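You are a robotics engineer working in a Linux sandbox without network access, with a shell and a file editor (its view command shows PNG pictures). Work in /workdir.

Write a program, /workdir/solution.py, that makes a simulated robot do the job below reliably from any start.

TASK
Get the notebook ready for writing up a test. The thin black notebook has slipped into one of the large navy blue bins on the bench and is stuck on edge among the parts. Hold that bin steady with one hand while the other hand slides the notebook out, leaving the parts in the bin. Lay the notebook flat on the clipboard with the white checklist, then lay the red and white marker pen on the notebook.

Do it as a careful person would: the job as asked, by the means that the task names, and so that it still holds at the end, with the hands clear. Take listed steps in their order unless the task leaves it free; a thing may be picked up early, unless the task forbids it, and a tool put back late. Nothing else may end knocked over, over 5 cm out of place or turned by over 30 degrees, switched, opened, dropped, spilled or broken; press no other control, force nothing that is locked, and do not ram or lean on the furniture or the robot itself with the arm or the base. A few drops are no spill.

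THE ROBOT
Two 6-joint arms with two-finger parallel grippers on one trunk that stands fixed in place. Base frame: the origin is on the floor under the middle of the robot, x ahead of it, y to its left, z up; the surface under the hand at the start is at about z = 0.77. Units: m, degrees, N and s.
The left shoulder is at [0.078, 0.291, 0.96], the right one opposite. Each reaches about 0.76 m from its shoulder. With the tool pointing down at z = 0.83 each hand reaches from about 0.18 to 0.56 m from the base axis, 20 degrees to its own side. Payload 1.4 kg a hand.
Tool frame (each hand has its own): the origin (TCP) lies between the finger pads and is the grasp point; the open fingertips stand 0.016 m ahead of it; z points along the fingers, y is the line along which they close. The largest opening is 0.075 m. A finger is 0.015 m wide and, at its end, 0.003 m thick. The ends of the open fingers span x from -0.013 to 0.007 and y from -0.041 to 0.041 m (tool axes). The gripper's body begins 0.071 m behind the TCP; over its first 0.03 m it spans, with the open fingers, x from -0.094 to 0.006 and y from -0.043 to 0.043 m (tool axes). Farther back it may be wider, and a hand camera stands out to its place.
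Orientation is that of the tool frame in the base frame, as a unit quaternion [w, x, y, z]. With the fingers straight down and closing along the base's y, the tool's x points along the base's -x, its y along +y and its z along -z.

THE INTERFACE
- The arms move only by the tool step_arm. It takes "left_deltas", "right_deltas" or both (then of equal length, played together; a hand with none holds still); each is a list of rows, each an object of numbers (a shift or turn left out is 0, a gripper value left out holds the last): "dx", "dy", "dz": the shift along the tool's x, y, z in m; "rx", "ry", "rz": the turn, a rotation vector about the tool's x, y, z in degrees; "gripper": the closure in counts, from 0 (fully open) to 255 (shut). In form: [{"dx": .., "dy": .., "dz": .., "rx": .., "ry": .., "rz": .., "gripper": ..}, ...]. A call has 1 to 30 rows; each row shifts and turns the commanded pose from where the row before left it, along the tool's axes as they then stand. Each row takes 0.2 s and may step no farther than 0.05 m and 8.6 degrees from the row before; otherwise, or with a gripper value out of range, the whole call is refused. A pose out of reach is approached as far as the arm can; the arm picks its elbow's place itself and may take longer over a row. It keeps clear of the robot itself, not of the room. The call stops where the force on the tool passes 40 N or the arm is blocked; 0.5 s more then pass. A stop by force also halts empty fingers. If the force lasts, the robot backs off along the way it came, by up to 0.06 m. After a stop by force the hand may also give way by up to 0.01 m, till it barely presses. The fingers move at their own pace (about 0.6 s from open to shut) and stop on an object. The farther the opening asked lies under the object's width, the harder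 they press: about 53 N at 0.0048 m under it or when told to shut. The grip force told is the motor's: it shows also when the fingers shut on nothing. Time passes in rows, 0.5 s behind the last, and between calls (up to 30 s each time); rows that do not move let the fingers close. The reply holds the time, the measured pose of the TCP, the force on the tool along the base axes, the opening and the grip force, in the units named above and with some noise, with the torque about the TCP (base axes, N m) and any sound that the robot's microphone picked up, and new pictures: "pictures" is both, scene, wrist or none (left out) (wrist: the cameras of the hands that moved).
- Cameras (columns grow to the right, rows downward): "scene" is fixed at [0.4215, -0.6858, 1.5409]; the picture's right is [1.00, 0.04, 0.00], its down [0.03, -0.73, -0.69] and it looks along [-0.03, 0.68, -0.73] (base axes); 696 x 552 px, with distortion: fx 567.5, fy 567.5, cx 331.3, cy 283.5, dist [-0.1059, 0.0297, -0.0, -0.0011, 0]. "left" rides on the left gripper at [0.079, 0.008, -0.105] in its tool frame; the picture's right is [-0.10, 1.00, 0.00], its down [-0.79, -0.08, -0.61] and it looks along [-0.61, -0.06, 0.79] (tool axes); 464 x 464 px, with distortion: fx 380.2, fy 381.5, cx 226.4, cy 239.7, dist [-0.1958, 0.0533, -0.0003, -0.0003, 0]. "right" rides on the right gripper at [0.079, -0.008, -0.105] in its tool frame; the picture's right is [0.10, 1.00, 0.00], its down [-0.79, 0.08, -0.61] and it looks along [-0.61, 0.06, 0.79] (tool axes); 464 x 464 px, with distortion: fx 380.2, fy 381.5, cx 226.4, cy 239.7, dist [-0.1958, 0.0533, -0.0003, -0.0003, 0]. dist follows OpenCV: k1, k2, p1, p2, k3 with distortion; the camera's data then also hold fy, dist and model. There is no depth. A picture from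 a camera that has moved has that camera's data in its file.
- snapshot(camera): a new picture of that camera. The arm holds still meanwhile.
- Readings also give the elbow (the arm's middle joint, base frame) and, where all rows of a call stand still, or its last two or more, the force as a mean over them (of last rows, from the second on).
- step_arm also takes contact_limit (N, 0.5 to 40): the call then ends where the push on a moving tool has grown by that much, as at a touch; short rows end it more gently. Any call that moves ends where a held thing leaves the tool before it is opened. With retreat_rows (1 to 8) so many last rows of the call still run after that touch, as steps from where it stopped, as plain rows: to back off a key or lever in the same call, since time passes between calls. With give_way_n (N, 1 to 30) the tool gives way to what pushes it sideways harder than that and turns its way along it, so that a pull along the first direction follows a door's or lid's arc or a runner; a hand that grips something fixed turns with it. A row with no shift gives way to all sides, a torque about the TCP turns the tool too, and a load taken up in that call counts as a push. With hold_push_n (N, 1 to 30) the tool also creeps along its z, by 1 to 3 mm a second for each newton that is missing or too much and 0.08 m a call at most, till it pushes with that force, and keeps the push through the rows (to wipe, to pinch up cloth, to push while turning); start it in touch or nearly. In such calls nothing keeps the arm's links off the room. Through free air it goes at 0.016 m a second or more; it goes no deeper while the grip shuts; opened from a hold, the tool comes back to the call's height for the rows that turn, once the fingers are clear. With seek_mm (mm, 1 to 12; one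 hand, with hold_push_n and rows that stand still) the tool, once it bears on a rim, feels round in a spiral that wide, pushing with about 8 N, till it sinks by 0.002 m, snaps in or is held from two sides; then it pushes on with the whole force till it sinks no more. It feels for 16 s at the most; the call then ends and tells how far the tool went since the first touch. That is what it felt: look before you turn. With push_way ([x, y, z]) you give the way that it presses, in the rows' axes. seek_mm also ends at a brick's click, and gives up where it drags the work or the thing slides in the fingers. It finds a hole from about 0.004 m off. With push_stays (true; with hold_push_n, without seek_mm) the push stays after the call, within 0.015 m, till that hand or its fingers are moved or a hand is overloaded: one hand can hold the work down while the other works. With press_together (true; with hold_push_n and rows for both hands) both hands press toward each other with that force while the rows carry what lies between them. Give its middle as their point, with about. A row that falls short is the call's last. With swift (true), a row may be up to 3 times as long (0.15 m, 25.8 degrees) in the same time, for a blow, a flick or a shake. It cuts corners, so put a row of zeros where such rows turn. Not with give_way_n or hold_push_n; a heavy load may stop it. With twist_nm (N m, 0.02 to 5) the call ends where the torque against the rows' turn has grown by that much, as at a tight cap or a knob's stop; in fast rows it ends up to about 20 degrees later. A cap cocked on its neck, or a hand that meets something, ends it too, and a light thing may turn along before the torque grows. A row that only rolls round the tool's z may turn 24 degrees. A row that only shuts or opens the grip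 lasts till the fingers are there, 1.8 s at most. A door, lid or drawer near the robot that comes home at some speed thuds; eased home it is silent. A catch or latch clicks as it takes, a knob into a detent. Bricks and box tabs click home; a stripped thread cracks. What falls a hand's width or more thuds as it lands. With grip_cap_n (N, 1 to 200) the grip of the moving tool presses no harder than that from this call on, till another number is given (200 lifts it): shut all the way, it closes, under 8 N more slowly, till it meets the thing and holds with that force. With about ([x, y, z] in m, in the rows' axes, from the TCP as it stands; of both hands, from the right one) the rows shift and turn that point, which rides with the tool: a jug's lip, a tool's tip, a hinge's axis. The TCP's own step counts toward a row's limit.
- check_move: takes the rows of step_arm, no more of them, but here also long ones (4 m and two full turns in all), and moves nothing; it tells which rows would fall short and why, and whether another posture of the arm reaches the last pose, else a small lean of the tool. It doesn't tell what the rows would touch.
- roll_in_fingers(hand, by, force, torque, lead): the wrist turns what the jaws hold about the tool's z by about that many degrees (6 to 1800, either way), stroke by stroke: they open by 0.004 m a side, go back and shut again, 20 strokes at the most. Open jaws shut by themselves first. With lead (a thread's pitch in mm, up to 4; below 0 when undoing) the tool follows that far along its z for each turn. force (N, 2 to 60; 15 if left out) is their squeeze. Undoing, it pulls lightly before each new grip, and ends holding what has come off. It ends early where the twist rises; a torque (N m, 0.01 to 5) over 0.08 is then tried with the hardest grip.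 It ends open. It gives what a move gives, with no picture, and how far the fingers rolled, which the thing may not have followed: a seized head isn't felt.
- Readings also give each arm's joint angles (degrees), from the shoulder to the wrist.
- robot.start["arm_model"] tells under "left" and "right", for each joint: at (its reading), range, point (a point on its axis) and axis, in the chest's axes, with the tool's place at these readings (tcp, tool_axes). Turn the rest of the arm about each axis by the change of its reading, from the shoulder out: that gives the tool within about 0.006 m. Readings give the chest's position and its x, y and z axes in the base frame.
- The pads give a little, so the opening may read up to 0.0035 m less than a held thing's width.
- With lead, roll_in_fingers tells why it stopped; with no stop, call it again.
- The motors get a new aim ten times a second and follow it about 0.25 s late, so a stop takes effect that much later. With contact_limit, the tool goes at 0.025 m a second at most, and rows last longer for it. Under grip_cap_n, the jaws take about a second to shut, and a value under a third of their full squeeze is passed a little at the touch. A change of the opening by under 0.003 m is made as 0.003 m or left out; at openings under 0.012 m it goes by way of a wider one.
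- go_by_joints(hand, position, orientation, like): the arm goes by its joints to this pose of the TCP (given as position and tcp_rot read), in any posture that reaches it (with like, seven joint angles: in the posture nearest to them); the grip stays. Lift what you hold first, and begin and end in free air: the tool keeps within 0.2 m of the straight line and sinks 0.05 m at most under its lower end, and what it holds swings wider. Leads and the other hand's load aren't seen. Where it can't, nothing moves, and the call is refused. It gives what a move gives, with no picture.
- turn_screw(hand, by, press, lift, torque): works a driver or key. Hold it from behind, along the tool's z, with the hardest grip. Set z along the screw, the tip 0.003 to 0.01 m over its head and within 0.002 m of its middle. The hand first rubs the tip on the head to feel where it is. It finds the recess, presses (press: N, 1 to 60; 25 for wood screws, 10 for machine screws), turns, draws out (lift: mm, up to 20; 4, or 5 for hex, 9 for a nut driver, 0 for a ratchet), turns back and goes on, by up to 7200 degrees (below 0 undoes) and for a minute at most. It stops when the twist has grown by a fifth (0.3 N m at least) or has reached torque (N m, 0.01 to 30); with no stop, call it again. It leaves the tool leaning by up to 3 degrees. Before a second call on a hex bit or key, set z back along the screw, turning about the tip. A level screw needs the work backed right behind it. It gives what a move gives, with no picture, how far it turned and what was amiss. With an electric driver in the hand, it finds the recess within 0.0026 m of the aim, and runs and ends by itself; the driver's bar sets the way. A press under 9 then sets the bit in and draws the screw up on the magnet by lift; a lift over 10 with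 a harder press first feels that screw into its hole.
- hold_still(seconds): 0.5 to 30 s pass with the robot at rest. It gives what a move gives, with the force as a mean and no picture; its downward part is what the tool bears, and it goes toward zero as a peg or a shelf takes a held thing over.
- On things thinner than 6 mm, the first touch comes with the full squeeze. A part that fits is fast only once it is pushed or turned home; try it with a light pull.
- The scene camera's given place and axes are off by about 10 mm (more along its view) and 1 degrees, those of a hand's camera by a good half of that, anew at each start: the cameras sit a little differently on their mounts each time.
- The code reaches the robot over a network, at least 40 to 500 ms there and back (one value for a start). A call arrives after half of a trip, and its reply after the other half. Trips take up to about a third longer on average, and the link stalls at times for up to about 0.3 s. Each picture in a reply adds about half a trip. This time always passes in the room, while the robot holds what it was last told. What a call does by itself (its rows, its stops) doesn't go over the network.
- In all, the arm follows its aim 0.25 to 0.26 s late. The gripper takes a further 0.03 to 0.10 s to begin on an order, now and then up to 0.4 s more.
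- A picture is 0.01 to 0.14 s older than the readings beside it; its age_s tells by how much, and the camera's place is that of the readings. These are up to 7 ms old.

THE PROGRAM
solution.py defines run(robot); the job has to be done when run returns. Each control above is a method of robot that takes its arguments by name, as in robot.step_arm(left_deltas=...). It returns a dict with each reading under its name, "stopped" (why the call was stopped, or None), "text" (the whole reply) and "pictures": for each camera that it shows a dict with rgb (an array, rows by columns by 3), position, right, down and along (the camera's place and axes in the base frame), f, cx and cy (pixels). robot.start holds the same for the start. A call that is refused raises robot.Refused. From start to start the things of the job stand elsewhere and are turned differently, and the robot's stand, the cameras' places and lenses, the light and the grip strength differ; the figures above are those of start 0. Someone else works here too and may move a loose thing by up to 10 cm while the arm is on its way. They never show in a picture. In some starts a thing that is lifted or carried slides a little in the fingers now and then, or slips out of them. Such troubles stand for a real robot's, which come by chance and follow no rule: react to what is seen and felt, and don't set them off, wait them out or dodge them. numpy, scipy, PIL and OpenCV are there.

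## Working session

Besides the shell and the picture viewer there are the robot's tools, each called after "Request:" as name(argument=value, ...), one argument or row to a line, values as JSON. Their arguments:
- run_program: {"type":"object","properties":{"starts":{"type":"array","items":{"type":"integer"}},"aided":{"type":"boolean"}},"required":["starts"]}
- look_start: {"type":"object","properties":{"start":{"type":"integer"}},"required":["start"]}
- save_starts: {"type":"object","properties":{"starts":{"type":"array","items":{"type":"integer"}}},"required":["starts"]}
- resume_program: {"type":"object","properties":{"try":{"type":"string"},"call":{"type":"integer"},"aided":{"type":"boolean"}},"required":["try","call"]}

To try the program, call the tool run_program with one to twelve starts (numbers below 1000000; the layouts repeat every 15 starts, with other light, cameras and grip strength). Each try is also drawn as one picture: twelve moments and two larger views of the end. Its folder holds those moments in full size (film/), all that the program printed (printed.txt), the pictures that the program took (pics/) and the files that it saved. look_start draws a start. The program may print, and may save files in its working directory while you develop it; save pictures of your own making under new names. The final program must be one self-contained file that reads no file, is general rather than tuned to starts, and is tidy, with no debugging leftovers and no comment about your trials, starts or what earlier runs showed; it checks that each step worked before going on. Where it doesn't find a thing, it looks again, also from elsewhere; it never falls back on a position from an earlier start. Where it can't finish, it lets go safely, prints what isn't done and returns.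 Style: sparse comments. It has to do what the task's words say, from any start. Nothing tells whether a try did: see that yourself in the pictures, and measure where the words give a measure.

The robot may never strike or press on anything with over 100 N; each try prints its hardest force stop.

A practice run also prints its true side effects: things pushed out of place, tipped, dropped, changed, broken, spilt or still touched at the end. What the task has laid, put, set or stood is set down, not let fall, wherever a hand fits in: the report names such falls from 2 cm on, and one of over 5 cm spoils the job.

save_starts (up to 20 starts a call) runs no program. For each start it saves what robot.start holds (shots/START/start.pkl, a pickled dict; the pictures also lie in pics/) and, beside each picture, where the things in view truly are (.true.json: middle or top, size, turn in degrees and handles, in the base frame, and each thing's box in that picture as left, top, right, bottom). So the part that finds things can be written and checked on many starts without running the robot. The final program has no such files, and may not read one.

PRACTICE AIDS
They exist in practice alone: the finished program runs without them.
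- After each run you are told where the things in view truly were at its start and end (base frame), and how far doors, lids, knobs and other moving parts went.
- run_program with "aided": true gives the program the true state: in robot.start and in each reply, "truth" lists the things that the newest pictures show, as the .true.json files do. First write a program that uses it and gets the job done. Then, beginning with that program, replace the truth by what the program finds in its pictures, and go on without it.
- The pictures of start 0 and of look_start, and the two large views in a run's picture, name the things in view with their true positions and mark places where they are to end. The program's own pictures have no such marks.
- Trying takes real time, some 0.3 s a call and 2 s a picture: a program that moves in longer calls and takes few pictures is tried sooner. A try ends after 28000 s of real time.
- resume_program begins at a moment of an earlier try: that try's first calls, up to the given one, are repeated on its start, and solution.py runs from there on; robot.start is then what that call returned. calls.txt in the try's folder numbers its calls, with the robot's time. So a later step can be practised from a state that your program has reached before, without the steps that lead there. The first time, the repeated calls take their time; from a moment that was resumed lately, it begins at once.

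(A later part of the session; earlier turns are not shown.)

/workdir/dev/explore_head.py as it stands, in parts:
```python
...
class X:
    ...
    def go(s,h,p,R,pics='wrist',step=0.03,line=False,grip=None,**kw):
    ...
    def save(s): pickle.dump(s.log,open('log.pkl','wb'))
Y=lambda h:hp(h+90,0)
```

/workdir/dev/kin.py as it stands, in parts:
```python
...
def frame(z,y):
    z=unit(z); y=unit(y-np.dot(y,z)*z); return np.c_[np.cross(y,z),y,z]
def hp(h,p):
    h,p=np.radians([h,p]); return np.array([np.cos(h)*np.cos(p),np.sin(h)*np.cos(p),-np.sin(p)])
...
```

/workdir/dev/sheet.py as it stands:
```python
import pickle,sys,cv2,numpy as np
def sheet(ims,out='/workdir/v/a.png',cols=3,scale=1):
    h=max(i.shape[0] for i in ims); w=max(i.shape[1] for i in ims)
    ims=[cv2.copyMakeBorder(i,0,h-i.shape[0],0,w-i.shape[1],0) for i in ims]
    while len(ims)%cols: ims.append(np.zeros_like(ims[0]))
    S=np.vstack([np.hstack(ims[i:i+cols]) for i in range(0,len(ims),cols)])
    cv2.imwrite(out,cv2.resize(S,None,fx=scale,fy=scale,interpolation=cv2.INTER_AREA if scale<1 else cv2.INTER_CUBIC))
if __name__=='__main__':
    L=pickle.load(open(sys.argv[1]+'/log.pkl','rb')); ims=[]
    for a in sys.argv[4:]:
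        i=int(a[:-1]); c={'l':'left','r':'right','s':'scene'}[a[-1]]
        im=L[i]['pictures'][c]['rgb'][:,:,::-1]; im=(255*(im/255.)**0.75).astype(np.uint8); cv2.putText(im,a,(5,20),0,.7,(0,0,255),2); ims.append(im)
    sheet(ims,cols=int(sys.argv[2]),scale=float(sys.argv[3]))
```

View /workdir/v/b.png

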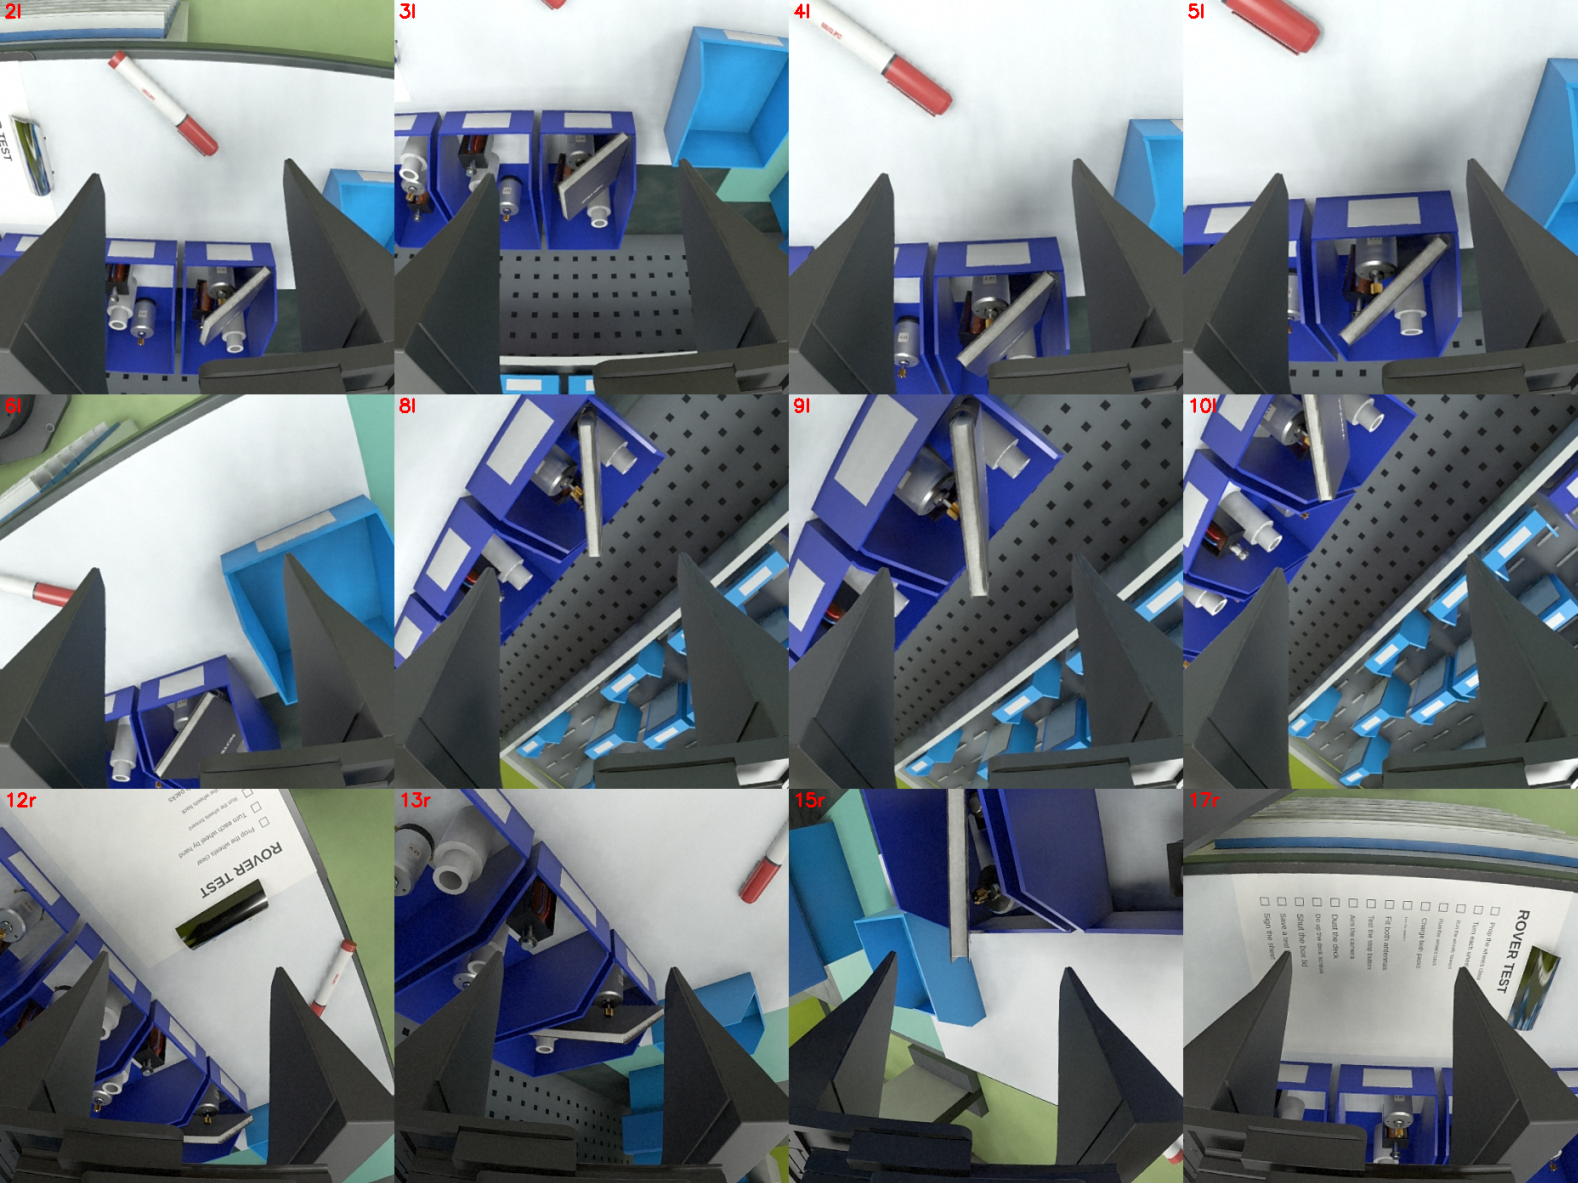

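View /workdir/v/a.png

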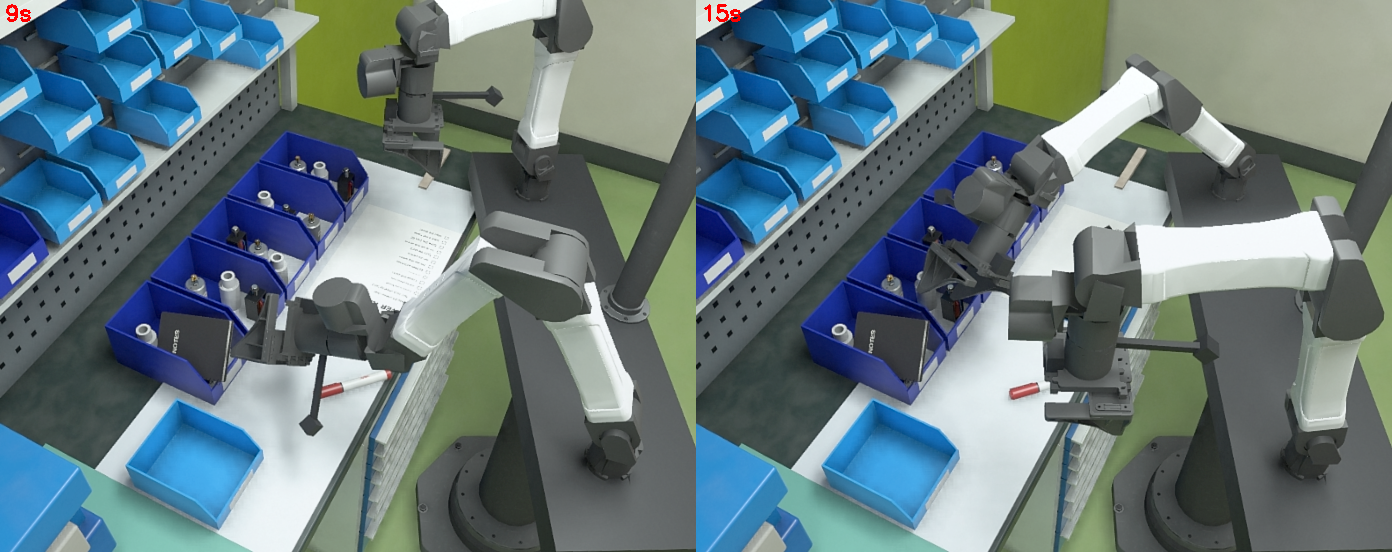

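```bash
cd /workdir; cat > dev/zoom.py <<'E'
import pickle,sys,cv2,numpy as np
from sheet import sheet
def zoom(im,x0,y0,w,h,k,grid=True,gamma=0.7):
    c=(255*(im[y0:y0+h,x0:x0+w]/255.)**gamma).astype(np.uint8)
    c=cv2.resize(c,None,fx=k,fy=k,interpolation=cv2.INTER_CUBIC)
    if grid:
        for x in range((x0+19)//20*20,x0+w,20): cv2.line(c,(int((x-x0+.5)*k),0),(int((x-x0+.5)*k),8),(0,0,255)); cv2.putText(c,str(x),(int((x-x0)*k)-10,20),0,.4,(0,0,255))
        for y in range((y0+19)//20*20,y0+h,20): cv2.line(c,(0,int((y-y0+.5)*k)),(8,int((y-y0+.5)*k)),(0,0,255)); cv2.putText(c,str(y),(10,int((y-y0)*k)+5),0,.4,(0,0,255))
    return c
E
cd dev; python3 -c "
from zoom import *
L=pickle.load(open('../runs/003_start4/log.pkl','rb'))
g=lambda i,c:L[i]['pictures'][c]['rgb'][:,:,::-1]
sheet([zoom(g(5,'left'),130,210,220,220,3.4),zoom(g(3,'left'),150,110,165,200,4.0)],cols=2)
"
```

```text
(no output)
```

View /workdir/v/a.png

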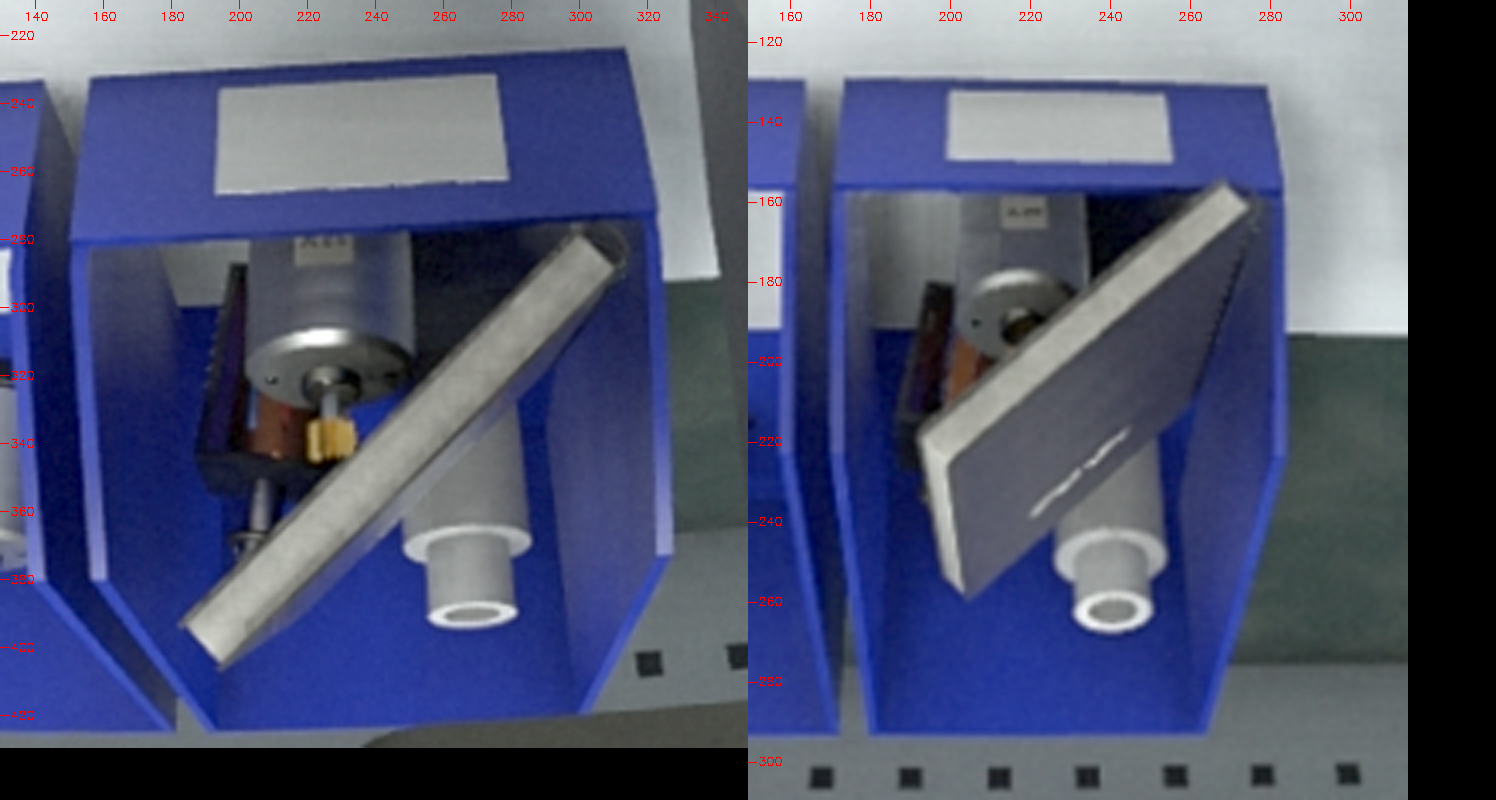

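```bash
cd /workdir/dev; cat > t2.py <<'E'
from kin import *
import cv2
np.set_printoptions(precision=4,suppress=True,linewidth=150)
L=pickle.load(open('../runs/003_start4/log.pkl','rb'))
B=Rot.from_euler('z',-26,degrees=True).as_matrix(); b=np.array([.714,.065,.77])
def proj(pic,P,d):
    R=np.c_[pic['right'],pic['down'],pic['along']]; R=Rot.from_rotvec(d[:3]).as_matrix()@R; c=pic['position']+d[3:]
    K=np.array([[pic['f'],0,pic['cx']],[0,pic['fy'],pic['cy']],[0,0,1]])
    return cv2.projectPoints((P-c)@R,np.zeros(3),np.zeros(3),K,pic['dist'])[0][:,0]
obs={5:[(155.7,232),(313.5,223.7),(150,280),(322.5,271.5),(194,235.5),(275.5,231.2),(192.6,267),(279.4,262.4),(156,380),(327.5,372.7),(191,424.5),(301.5,419.5),(160.5,380),(323,373)],
3:[(173.5,129),(279.5,131),(170.5,156),(283,157),(199.3,132),(253.6,133),(199,149.5),(255.7,150.3),(170,223),(284,224),(179.7,293.5),(264,293),(173,223),(281,224)]}
def model(p):
    m,hf,sl,t,lw,l0,l1=p; w=.0575
    return np.array([[-.1,-w,m],[-.1,w,m],[-.1,-w,hf],[-.1,w,hf],[-.1005,-lw,l0],[-.1005,lw,l0],[-.1005,-lw,l1],[-.1005,lw,l1],[-.1+sl,-w,.1],[-.1+sl,w,.1],[.1,-w,.1],[.1,w,.1],[-.1+sl,-w+t,.1],[-.1+sl,w-t,.1]])@B.T+b
def f(x):
    return np.concatenate([(proj(L[i]['pictures']['left'],model(x[:7]),x[7+6*k:13+6*k])-obs[i]).ravel() for k,i in enumerate(obs)])
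r=least_squares(f,np.r_[.004,.05,.05,.003,.03,.01,.04,np.zeros(12)]); print(r.x[:7],np.abs(r.fun).max(),r.fun.std())
for k in range(2): print(np.degrees(r.x[7+6*k:10+6*k]),r.x[10+6*k:13+6*k])
E
python3 t2.py
```

```text
[0.0029 0.0436 0.0377 0.003  0.0292 0.0083 0.035 ] 0.6954618893021234 0.20335714975588026
[-0.8976 -0.6734  1.4327] [ 0.003  -0.0054 -0.0112]
[-1.0099 -0.771   1.5102] [ 0.0013 -0.0037 -0.0132]
```

```bash
cd /workdir; cat > dev/vis.py <<'E'
import cv2
import numpy as np
from scipy.spatial.transform import Rotation as Rot

TABLE = 0.77
UP = np.array([0.0, 0.0, 1.0])
BIN_L, BIN_W, BIN_H, BIN_LIP, BIN_SLOPE, BIN_WALL = 0.2, 0.115, 0.1, 0.044, 0.038, 0.003
BOOK = np.array([0.105, 0.148, 0.013])
NONE, NAVY, WHITE, BLACK, HIDDEN = range(5)


def unit(v):
    v = np.asarray(v, float)
    return v / np.linalg.norm(v, axis=-1, keepdims=True)


def turn(v):
    return Rot.from_rotvec(v).as_matrix()


def rotvec(R):
    return Rot.from_matrix(R).as_rotvec()


def pose(p=(0, 0, 0), R=np.eye(3)):
    T = np.eye(4)
    T[:3, :3], T[:3, 3] = R, p
    return T


def inv(T):
    return pose(-T[:3, :3].T @ T[:3, 3], T[:3, :3].T)


def apply(T, P):
    return np.asarray(P) @ T[:3, :3].T + T[:3, 3]


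def nudge(T, d):
    """T shifted by d[:3] and turned about its own origin by d[3:], both in base axes."""
    return pose(T[:3, 3] + d[:3], turn(d[3:]) @ T[:3, :3])


def offset(T, T0):
    return np.r_[T[:3, 3] - T0[:3, 3], rotvec(T[:3, :3] @ T0[:3, :3].T)]


def sample(image, uv):
    shape = uv.shape[:-1]
    flat = np.clip(uv.reshape(-1, 2), -5, 5000).astype(np.float32)
    flat = np.vstack([flat, np.zeros((-len(flat) % 1024, 2), np.float32)]).reshape(-1, 1024, 2)
    out = cv2.remap(image, flat, None, cv2.INTER_LINEAR)
    return out.reshape(-1, *image.shape[2:])[:int(np.prod(shape))].reshape(*shape, *image.shape[2:])


class View:
    def __init__(self, pic):
        self.T = pose(pic['position'], Rot.from_matrix(np.c_[pic['right'], pic['down'], pic['along']]).as_matrix())
        self.f = np.array([pic['f'], pic.get('fy', pic['f'])])
        self.c = np.array([pic['cx'], pic['cy']])
        self.dist = np.array(pic.get('dist', np.zeros(5)), float)
        self.rgb = cv2.GaussianBlur(pic['rgb'].astype(np.float32), (0, 0), 0.7)
        r, g, b = cv2.split(self.rgb)
        self.navy = np.clip((b - g - 0.7 * np.abs(g - r)) / (b + 15) / 0.3, 0, 1)
        self.light = np.log(np.minimum(r, g) + 25)
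        self.free = np.zeros(r.shape, np.float32)
        self.free[3:-3, 3:-3] = 1

    def pixel(self, Q):
        z = np.maximum(Q[..., 2], 1e-3)
        x, y = np.clip(Q[..., 0] / z, -1.2, 1.2), np.clip(Q[..., 1] / z, -1.2, 1.2)
        k1, k2, p1, p2, k3 = self.dist
        r2 = x * x + y * y
        k = 1 + r2 * (k1 + r2 * (k2 + r2 * k3))
        xy = np.stack([x * k + 2 * p1 * x * y + p2 * (r2 + 2 * x * x), y * k + 2 * p2 * x * y + p1 * (r2 + 2 * y * y)], -1)
        return xy * self.f + self.c

    def project(self, P, T=None):
        T = self.T if T is None else T
        return self.pixel((np.asarray(P) - T[:3, 3]) @ T[:3, :3])

    def rays(self, uv):
        uv = np.asarray(uv, float)
        q = np.concatenate([(uv - self.c) / self.f, np.ones_like(uv[..., :1])], -1)
        for _ in range(12):
            q[..., :2] += (uv - self.pixel(q)) / self.f
        return unit(q) @ self.T[:3, :3].T

    def on_level(self, uv, z):
        d = self.rays(uv)
        return self.T[:3, 3] + d * ((z - self.T[2, 3]) / np.minimum(d[..., 2:], -1e-3))


class Shape:
    """Flat convex faces, each with a colour, and points along their edges."""

    def __init__(self, faces, spacing=0.008):
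        self.faces = [(np.array(f, float), colour) for f, colour in faces]
        seen, points, tangents = set(), [], []
        for f, colour in self.faces:
            for a, b in zip(f, np.roll(f, -1, 0)):
                key = tuple(np.round(a + b, 5))
                n = int(np.linalg.norm(b - a) / spacing)
                if colour != HIDDEN and key not in seen and n:
                    seen.add(key)
                    points += [a + (b - a) * (i + 0.5) / n for i in range(n)]
                    tangents += [unit(b - a)] * n
        self.points, self.tangents = np.array(points), np.array(tangents)

    def cast(self, T, origin, rays):
        origin, rays = apply(inv(T), origin), rays @ T[:3, :3]
        depth, colour = np.full(len(rays), 9.0), np.full(len(rays), NONE)
        for f, c in self.faces:
            sides = np.roll(f, -1, 0) - f
            normal = np.cross(sides[0], sides[1])
            t = (f[0] - origin) @ normal / (rays @ normal + 1e-15)
            inward = np.cross(normal, sides)
            hit = ((origin + rays * t[:, None]) @ inward.T >= (f * inward).sum(1)).all(1) & (t > 0) & (t < depth)
            depth[hit], colour[hit] = t[hit], c
        return depth, colour


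def box_faces(lo, hi, colours):
    faces = []
    for axis in range(3):
        for side, end in enumerate((lo, hi)):
            quad = [np.roll([end[axis], (lo, hi)[i][(axis + 1) % 3], (lo, hi)[j][(axis + 2) % 3]], axis)
                    for i, j in ((0, 0), (1, 0), (1, 1), (0, 1))]
            faces.append((quad, colours[2 * axis + side]))
    return faces


def bin_shape():
    """Origin under the middle of the bin, x from its low front to its back."""
    l, w, t, foot = BIN_L / 2, BIN_W / 2, BIN_WALL, 0.003
    outline = [(-l, foot), (l, foot), (l, BIN_H), (-l + BIN_SLOPE, BIN_H), (-l, BIN_LIP)]
    faces = [([(x, y, z) for x, z in outline], NAVY) for y in (-w, t - w, w - t, w)]
    for y in (-w, w - t):
        faces += [([(a[0], y, a[1]), (b[0], y, b[1]), (b[0], y + t, b[1]), (a[0], y + t, a[1])], NAVY)
                  for a, b in (outline[2:4], outline[3:5])]
    faces += box_faces((-l, -w, foot), (t - l, w, BIN_LIP), [NAVY] * 6)
    faces += box_faces((l - t, -w, foot), (l, w, BIN_H), [NAVY] * 6)
    faces.append(([(-l, -w, 0.004), (l, -w, 0.004), (l, w, 0.004), (-l, w, 0.004)], HIDDEN))
    faces.append(([(-l - 5e-4, y, z) for y, z in ((-0.029, 0.008), (0.029, 0.008), (0.029, 0.035), (-0.029, 0.035))], WHITE))
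    return Shape(faces)


BIN_SHAPE = bin_shape()


def visible_edges(view, things):
    """Edge points that part two colours in this view: thing, point, pixel normal, and whether navy tells them apart."""
    owner = np.concatenate([np.full(len(s.points), i) for i, (s, _) in enumerate(things)])
    P = np.vstack([apply(T, s.points) for s, T in things])
    D = np.vstack([s.tangents @ T[:3, :3].T for s, T in things])
    uv = view.project(P)
    keep = sample(view.free, uv) > 0.99
    owner, P, D, uv = owner[keep], P[keep], D[keep], uv[keep]
    along = unit(view.project(P + 1e-3 * D) - uv + 1e-9)
    normal = along[:, ::-1] * [1, -1]
    rays = view.rays(np.vstack([uv + 0.3 * normal, uv - 0.3 * normal]))
    depth, colour = np.full(len(rays), 9.0), np.full(len(rays), NONE)
    for s, T in things:
        d, c = s.cast(T, view.T[:3, 3], rays)
        colour, depth = np.where(d < depth, c, colour), np.minimum(d, depth)
    a, b = colour.reshape(2, -1)
    nearest = depth.reshape(2, -1).min(0)
    keep = (a != b) & (a != HIDDEN) & (b != HIDDEN) & (np.abs(nearest - np.linalg.norm(P - view.T[:3, 3], axis=1)) < 0.004)
    by_navy = (a == NAVY) | (b == NAVY)
    keep &= by_navy | (a == BLACK) | (b == BLACK)
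    sign = np.where(np.where(by_navy, a == NAVY, b == BLACK), 1.0, -1.0)
    return owner[keep], P[keep], (normal * sign[:, None])[keep], by_navy[keep]


def match_edges(view, uv, normal, by_navy, reach):
    steps = np.arange(-reach - 1.5, reach + 1.6, 0.5)
    at = uv[:, None] + steps[:, None] * normal[:, None]
    profile = np.where(by_navy[:, None], sample(view.navy, at), sample(view.light, at))
    free = sample(view.free, at) > 0.99
    rise = (profile[:, 4:] - profile[:, :-4]) * (free[:, 4:] & free[:, :-4])
    steps = steps[2:-2]
    k = np.clip((np.minimum(rise, 0.5 + 0.1 * rise) * np.exp(-0.5 * (steps / reach) ** 2)).argmax(1), 1, len(steps) - 2)
    i = np.arange(len(uv))
    for _ in range(3):
        k = np.clip(k + np.stack([rise[i, k - 1], rise[i, k], rise[i, k + 1]]).argmax(0) - 1, 1, len(steps) - 2)
    a, b, c = rise[i, k - 1], rise[i, k], rise[i, k + 1]
    return steps[k] + np.clip(0.25 * (a - c) / (a - 2 * b + c - 1e-9), -0.5, 0.5), (b > 0.15) & (b >= a) & (b >= c)


def edge_rows(view, things, reach):
    """Pixel misfits of the edges, with their weights and their slopes over a nudge of each point's owner and of the camera."""
    owner, P, normal, by_navy = visible_edges(view, things)
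    uv = view.project(P)
    miss, found = match_edges(view, uv, normal, by_navy, reach)
    slope = np.stack([((view.project(P + 1e-5 * e) - uv) * normal).sum(1) / 1e-5 for e in np.eye(3)], 1)
    return owner, P, slope, miss, found


def coarse_align(view, things, span):
    """Turns the camera so that the edges of the things fall on edges of the picture."""
    _, P, normal, by_navy = visible_edges(view, things)
    pick = np.linspace(0, len(P) - 1, min(len(P), 250)).astype(int)
    P, normal, by_navy = P[pick], normal[pick], by_navy[pick]
    grads = []
    for image in (view.navy, view.light):
        g = np.dstack(np.gradient(cv2.GaussianBlur(image, (0, 0), 1.5))[::-1])
        g = g / (np.linalg.norm(g, axis=2, keepdims=True) + 0.03) * view.free[..., None]
        grads.append(cv2.GaussianBlur(g, (0, 0), 2.5))
    grads = np.dstack(grads).astype(np.float32)
    weight = np.hstack([normal * by_navy[:, None], normal * ~by_navy[:, None]])
    Q = apply(inv(view.T), P)
    pivot = np.median(Q, 0)
    rng = np.random.default_rng(0)
    sigma = np.r_[0.01, 0.01, 0.01, span, span, span]
    best, spread = np.zeros((1, 6)), 1.0
    for n in (3000, 800, 600, 400, 400):
        d = np.vstack([best, best[rng.integers(len(best), size=n)] + spread * sigma * rng.normal(size=(n, 6))])
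        moved = (Q[None] - d[:, None, :3]) @ turn(d[:, 3:])
        score = (sample(grads, view.pixel(moved)) * weight).sum(2).mean(1) - 0.002 * ((d / sigma) ** 2).sum(1)
        best, spread = d[np.argsort(-score)[:12]], spread * 0.45
    view.T = view.T @ pose(best[0, :3], turn(best[0, 3:]))


def fit_camera(view, things, sigma, span=0.0):
    T0 = view.T
    if span:
        coarse_align(view, things, span)
    for reach in (10, 7, 5, 3, 3, 2):
        _, P, slope, miss, found = edge_rows(view, things, reach)
        J = -np.hstack([slope, np.cross(P - view.T[:3, 3], slope)])
        d = np.zeros(6)
        for _ in range(4):
            w = found / (1 + ((miss - J @ d) / (0.25 * reach)) ** 2) / 1.5 ** 2
            H = J.T @ (J * w[:, None])
            d = np.linalg.solve(H + np.diag(sigma ** -2.0), J.T @ (w * miss) - offset(view.T, T0) / sigma ** 2)
        view.T = nudge(view.T, d)
    return H, np.mean(found & (np.abs(miss) < 1.2)), len(miss)
E
cat > dev/dbg.py <<'E'
import pickle,cv2,numpy as np,sys
from sheet import sheet
np.set_printoptions(precision=4,suppress=True,linewidth=170)
def load(run): return pickle.load(open(f'/workdir/runs/{run}/log.pkl','rb'))
def overlay(M,view,things,txt='',k=1):
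    im=(255*(np.clip(view.rgb[:,:,::-1],0,255)/255.)**0.75).astype(np.uint8); im=np.ascontiguousarray(im)
    im[view.free<.5]=im[view.free<.5]//2+np.uint8([0,40,40])
    im=cv2.resize(im,None,fx=k,fy=k,interpolation=cv2.INTER_CUBIC)
    o,P,n,bn=M.visible_edges(view,things); uv=view.project(P)
    if len(P):
      miss,found=M.match_edges(view,uv,n,bn,2)
      for p,m,f in zip(uv,miss,found): cv2.circle(im,tuple((((p+.5)*k-.5)*16).astype(int)),20,(0,255,0) if f and abs(m)<1.2 else (0,0,255),-1,cv2.LINE_AA,4)
    cv2.putText(im,txt,(5,20),0,.6,(0,0,255),2); return im
E
cd dev; cat > t3.py <<'E'
from dbg import *
import vis as M, time
from vis import *
L=load('003_start4')
R=turn([0,0,np.radians(-26)])
bins=[(BIN_SHAPE,pose(np.array([.714,.065,.77])-0.125*i*R[:,1],R)) for i in range(5)]
n=unit([.52,.48,.707]); x=unit([-.11,-.783,.612]); x=unit(x-n*(x@n)); Tb=pose([.687,.088,.836],np.c_[x,np.cross(n,x),n])
h=BOOK/2
book=Shape(box_faces(-h,h,[HIDDEN]*6)+[([(0,0,0),(0.01,0,0),(0,0.01,0)],BLACK)])
ims=[]
for i,c in [(2,'left'),(3,'left'),(4,'left'),(5,'left'),(6,'left'),(7,'left'),(8,'left'),(9,'left'),(10,'left'),(12,'right'),(13,'right'),(14,'right'),(15,'right'),(17,'right'),(9,'scene')]:
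    v=View(L[i]['pictures'][c]); T0=v.T; t=time.time()
    H,q,n=fit_camera(v,bins+[(book,Tb)],np.r_[[.02]*3,[.07]*3],0.04)
    d=offset(v.T,T0); print(i,c,d[:3]*1000,np.degrees(d[3:]),round(q,2),n,round(time.time()-t,2))
    if c!='scene': ims.append(overlay(M,v,bins+[(book,Tb)],f'{i}{c[0]}'))
sheet([ims[i] for i in (0,1,4,7,9,10,12,13)],cols=4,scale=.8)
E
python3 t3.py
```

```text
2 left [  8.9782   4.2047 -15.0438] [-1.2711 -0.2357  0.6589] 0.59 232 0.27
3 left [  6.4133  -5.546  -11.0546] [-0.7651 -0.0678  1.3882] 0.8 198 0.2
4 left [  4.4655  -7.131  -11.4258] [-0.1083 -0.2544  1.7715] 0.62 107 0.15
5 left [  5.588   -6.3289 -10.3083] [-0.6856 -0.2559  1.2964] 0.79 157 0.18
6 left [ -2.0006  -1.5231 -16.2132] [-1.1006 -1.6209  1.4296] 0.52 147 0.19
7 left [  7.7323  -3.2048 -10.5479] [-1.1985 -0.2969  1.033 ] 0.8 152 0.17
8 left [ 3.5647 -7.1556  0.1768] [-1.5891  0.9014  0.3929] 0.68 245 0.26
9 left [ 2.571  -8.1281 -0.564 ] [-1.6659  0.5382  0.2136] 0.63 182 0.21
10 left [  3.7732 -11.1909  -1.4922] [-1.7587  0.256  -0.0957] 0.59 133 0.2
12 right [-5.5855  3.3028 -1.3069] [-0.1316  0.9262 -4.2496] 0.74 218 0.21
13 right [-5.4413  3.1499 -0.7853] [ 0.4145  2.5606 -3.5332] 0.84 144 0.16
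14 right [  1.6022  -6.3458 -12.6355] [ 0.1312  3.5219 -2.4532] 0.93 41 0.09
15 right [  1.0505  -7.4705 -12.7865] [ 0.4305  3.3378 -2.3493] 0.95 39 0.09
17 right [4.7871 1.6745 0.286 ] [ 0.201   1.7269 -3.4994] 0.47 176 0.21
9 scene [ 9.9648 -5.0554 -7.9713] [ 1.0407  0.854  -0.1547] 0.74 326 0.3
```

View /workdir/v/a.png

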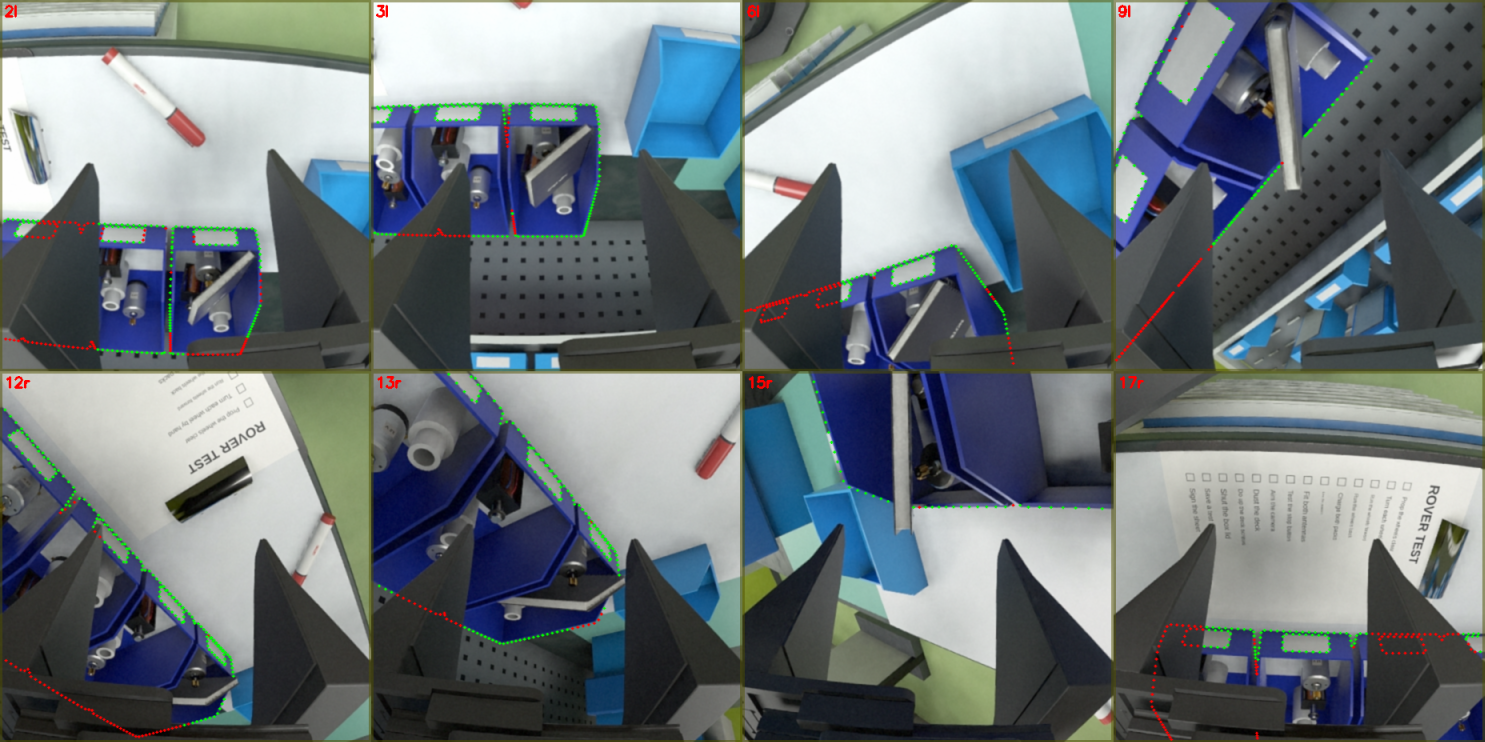

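```bash
cd /workdir; cat > dev/e2.py <<'E'
def run(robot):
    x=X(robot); go=x.go
    U=hp(-26,0); V=hp(64,0); b=np.array([.714,.065,0]); B=lambda u,v,z:b+u*U+v*V+[0,0,z]
    go('right',[.26,-.24,1.0],frame(hp(0,90),Y(0)))
    go('left',[.47,.17,1.03],frame(hp(-20,72),Y(-20)))
    go('left',[.52,.16,0.95],frame(hp(-26,70),Y(-26)))
    go('left',B(-.2,0,.88),frame(hp(-26,75),Y(-26)))
    go('left',B(-.2,0,.88),frame(hp(-26,75),Y(-26)),grip=100)
    go('left',B(-.2,0,.88),frame(hp(-26,75),Y(-26)),grip=180)
    go('left',B(-.2,0,.88),frame(hp(-26,75),Y(-26)),grip=255)
    go('left',B(-.16,.056,.93),frame(hp(-26,50),Y(-26)),grip=0)
    go('left',B(-.11,.056,.925),frame(hp(-26,40),Y(-26)))
    go('left',B(-.07,.056,.905),frame(hp(-26,40),Y(-26)),line=True)
    go('left',B(-.17,.056,.96),frame(hp(-26,50),Y(-26)),line=True)
    go('left',B(-.25,.0,.86),frame(hp(-26,85),Y(-26)))
    go('left',B(-.25,.0,.86),frame(hp(-26,85),Y(-66)))
    go('left',B(-.25,.0,.88),frame(hp(-26,85),Y(10)))
    go('left',B(-.25,-.15,.92),frame(hp(-40,75),Y(-30)))
    go('left',B(-.22,-.33,.87),frame(hp(-56,70),Y(-30)))
    go('left',[.35,.3,1.0],frame(hp(0,90),Y(0)))
    go('right',[.38,-.10,0.98],frame(hp(0,90),Y(0)))
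    go('right',[.45,-.06,0.99],frame(hp(20,72),Y(10)))
    go('right',[.50,-.02,.95],frame(hp(30,70),Y(10)))
    n=unit([.52,.48,.707]); y=unit([.847,-.396,-.354]); xx=np.cross(y,n); c=np.array([.687,.088,.836])
    for ang,sg in ((40,1),(25,1)):
        a=np.radians(ang); z=np.cos(a)*y-np.sin(a)*xx; p=c+0.032*xx-0.056*y
        for back in (.13,.07,.13):
            go('right',p-back*z,frame(z,sg*n),pics='both' if back<.1 else 'wrist')
    go('right',[.38,-.10,0.98],frame(hp(0,90),Y(0)))
    go('right',[.33,-.17,.93],frame(hp(-26,75),Y(-26)))
    go('right',[.33,-.17,.90],frame(hp(64,45),[0,0,1]),pics='both')
    go('right',[.33,-.19,.85],frame(hp(64,20),[0,0,1]),pics='both')
    x.save()
E
cat dev/kin.py dev/explore_head.py dev/e2.py | grep -v "^def start" | sed 's/^        print(len(s.log)-1.*$/        print(len(s.log)-1,h,((pm-p)*1000).round(),r["stopped"],[l for l in r["text"].split("\\n") if "reach" in l or "sound" in l] or "")/' > solution.py
```

```text
(no output)
```

Request:
run_program(
  starts=[1],
)

```text
start 1: the program ran to its end; ended at 51 s after 30 calls; force stops 0; side effects: log book doesn't lie flat; picture: runs/004_start1/film.png
truly, at the start (base frame, m): large navy bin middle [0.714, 0.065, 0.82], turned -116.0 degrees; notebook middle [0.687, 0.088, 0.836], turned -98.0 degrees; clipboard middle [0.355, -0.168, 0.779], turned -26.0 degrees; marker pen middle [0.395, 0.065, 0.779], turned 178.0 degrees; small motor middle [0.502, -0.233, 0.811], turned -116.0 degrees; nylon bush middle [0.56, -0.111, 0.811], turned -116.0 degrees; small solenoid middle [0.552, -0.255, 0.811], turned -116.0 degrees; small solenoid middle [0.433, -0.377, 0.811], turned -116.0 degrees; small solenoid middle [0.595, -0.038, 0.811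], turned -116.0 degrees; small motor middle [0.6, -0.155, 0.811], turned -116.0 degrees; large navy bin middle [0.552, -0.273, 0.82], turned -116.0 degrees; large navy bin middle [0.606, -0.161, 0.82], turned -116.0 degrees; small motor middle [0.654, 0.084, 0.811], turned -116.0 degrees; nylon bush middle [0.489, -0.387, 0.811], turned -116.0 degrees; nylon bush middle [0.645, -0.062, 0.811], turned -116.0 degrees; nylon bush middle [0.598, -0.287, 0.811], turned -116.0 degrees
truly, at the end (base frame, m): large navy bin middle [0.714, 0.065, 0.82], turned -116.0 degrees; notebook middle [0.687, 0.088, 0.836], turned -98.0 degrees; clipboard middle [0.355, -0.168, 0.779], turned -26.0 degrees; marker pen middle [0.395, 0.065, 0.779], turned 178.0 degrees; small motor middle [0.502, -0.233, 0.811], turned -116.0 degrees; small solenoid middle [0.433, -0.377, 0.811], turned -116.0 degrees; small solenoid middle [0.552, -0.255, 0.811], turned -116.0 degrees; nylon bush middle [0.56, -0.111, 0.811], turned -116.0 degrees; large navy bin middle [0.552, -0.273, 0.82], turned -116.0 degrees; nylon bush middle [0.489, -0.387, 0.811], turned -116.0 degrees; small motor middle [0.6, -0.155, 0.811], turned -116.0 degrees; large navy bin middle [0.498, -0.386, 0.82], turned -116.0 degrees; large navy bin middle [0.606, -0.161, 0.82], turned -116.0 degrees; nylon bush middle [0.598, -0.287, 0.811], turned -116.0 degrees; top workshop drawer middle [0.445, -0.2, 0.577], slid to 0.0 (shut 0.0, open 0.4); small solenoid middle [0.595, -0.038, 0.811], turned -116.0 degrees
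truly, parts that move: top workshop drawer slides from 0 (shut) to 400 (open) mm: 0 at the start, 0 to 0 on the way, 0 at the end
1 right [-0. -1. -1.] None 
2 left [-3.  1.  1.] None 
3 left [-1.  1.  7.] None 
4 left [-0.  1.  4.] None 
5 left [0. 2. 4.] None 
6 left [0. 2. 3.] None 
7 left [2. 2. 3.] None 
8 left [-1. -1. -5.] None 
9 left [-1.  5.  6.] None 
10 left [1. 1. 4.] None 
11 left [ 4. -2. -3.] None 
12 left [1. 2. 2.] None 
13 left [-1.  2. -6.] None 
14 left [ 1. -0.  2.] None 
15 left [ 1.  1. -5.] None 
16 left [-0.  2.  2.] None 
17 left [ 4. -2. -2.] None 
18 right [-1. -2.  6.] None 
19 right [-4. -0.  4.] None 
20 right [2. 1. 1.] None 
21 right [ 1. -1. -7.] None 
22 right [-4. -0.  5.] None 
23 right [ 1. -1. -4.] None 
24 right [-1. -2.  1.] None 
25 right [-3. -1.  3.] None 
26 right [ 0.  1. -4.] None 
27 right [ 3.  1. -5.] None 
28 right [ 1.  3. -1.] None 
29 right [ 0. -1. -2.] None 
30 right [ 1. -0. -0.] None
```

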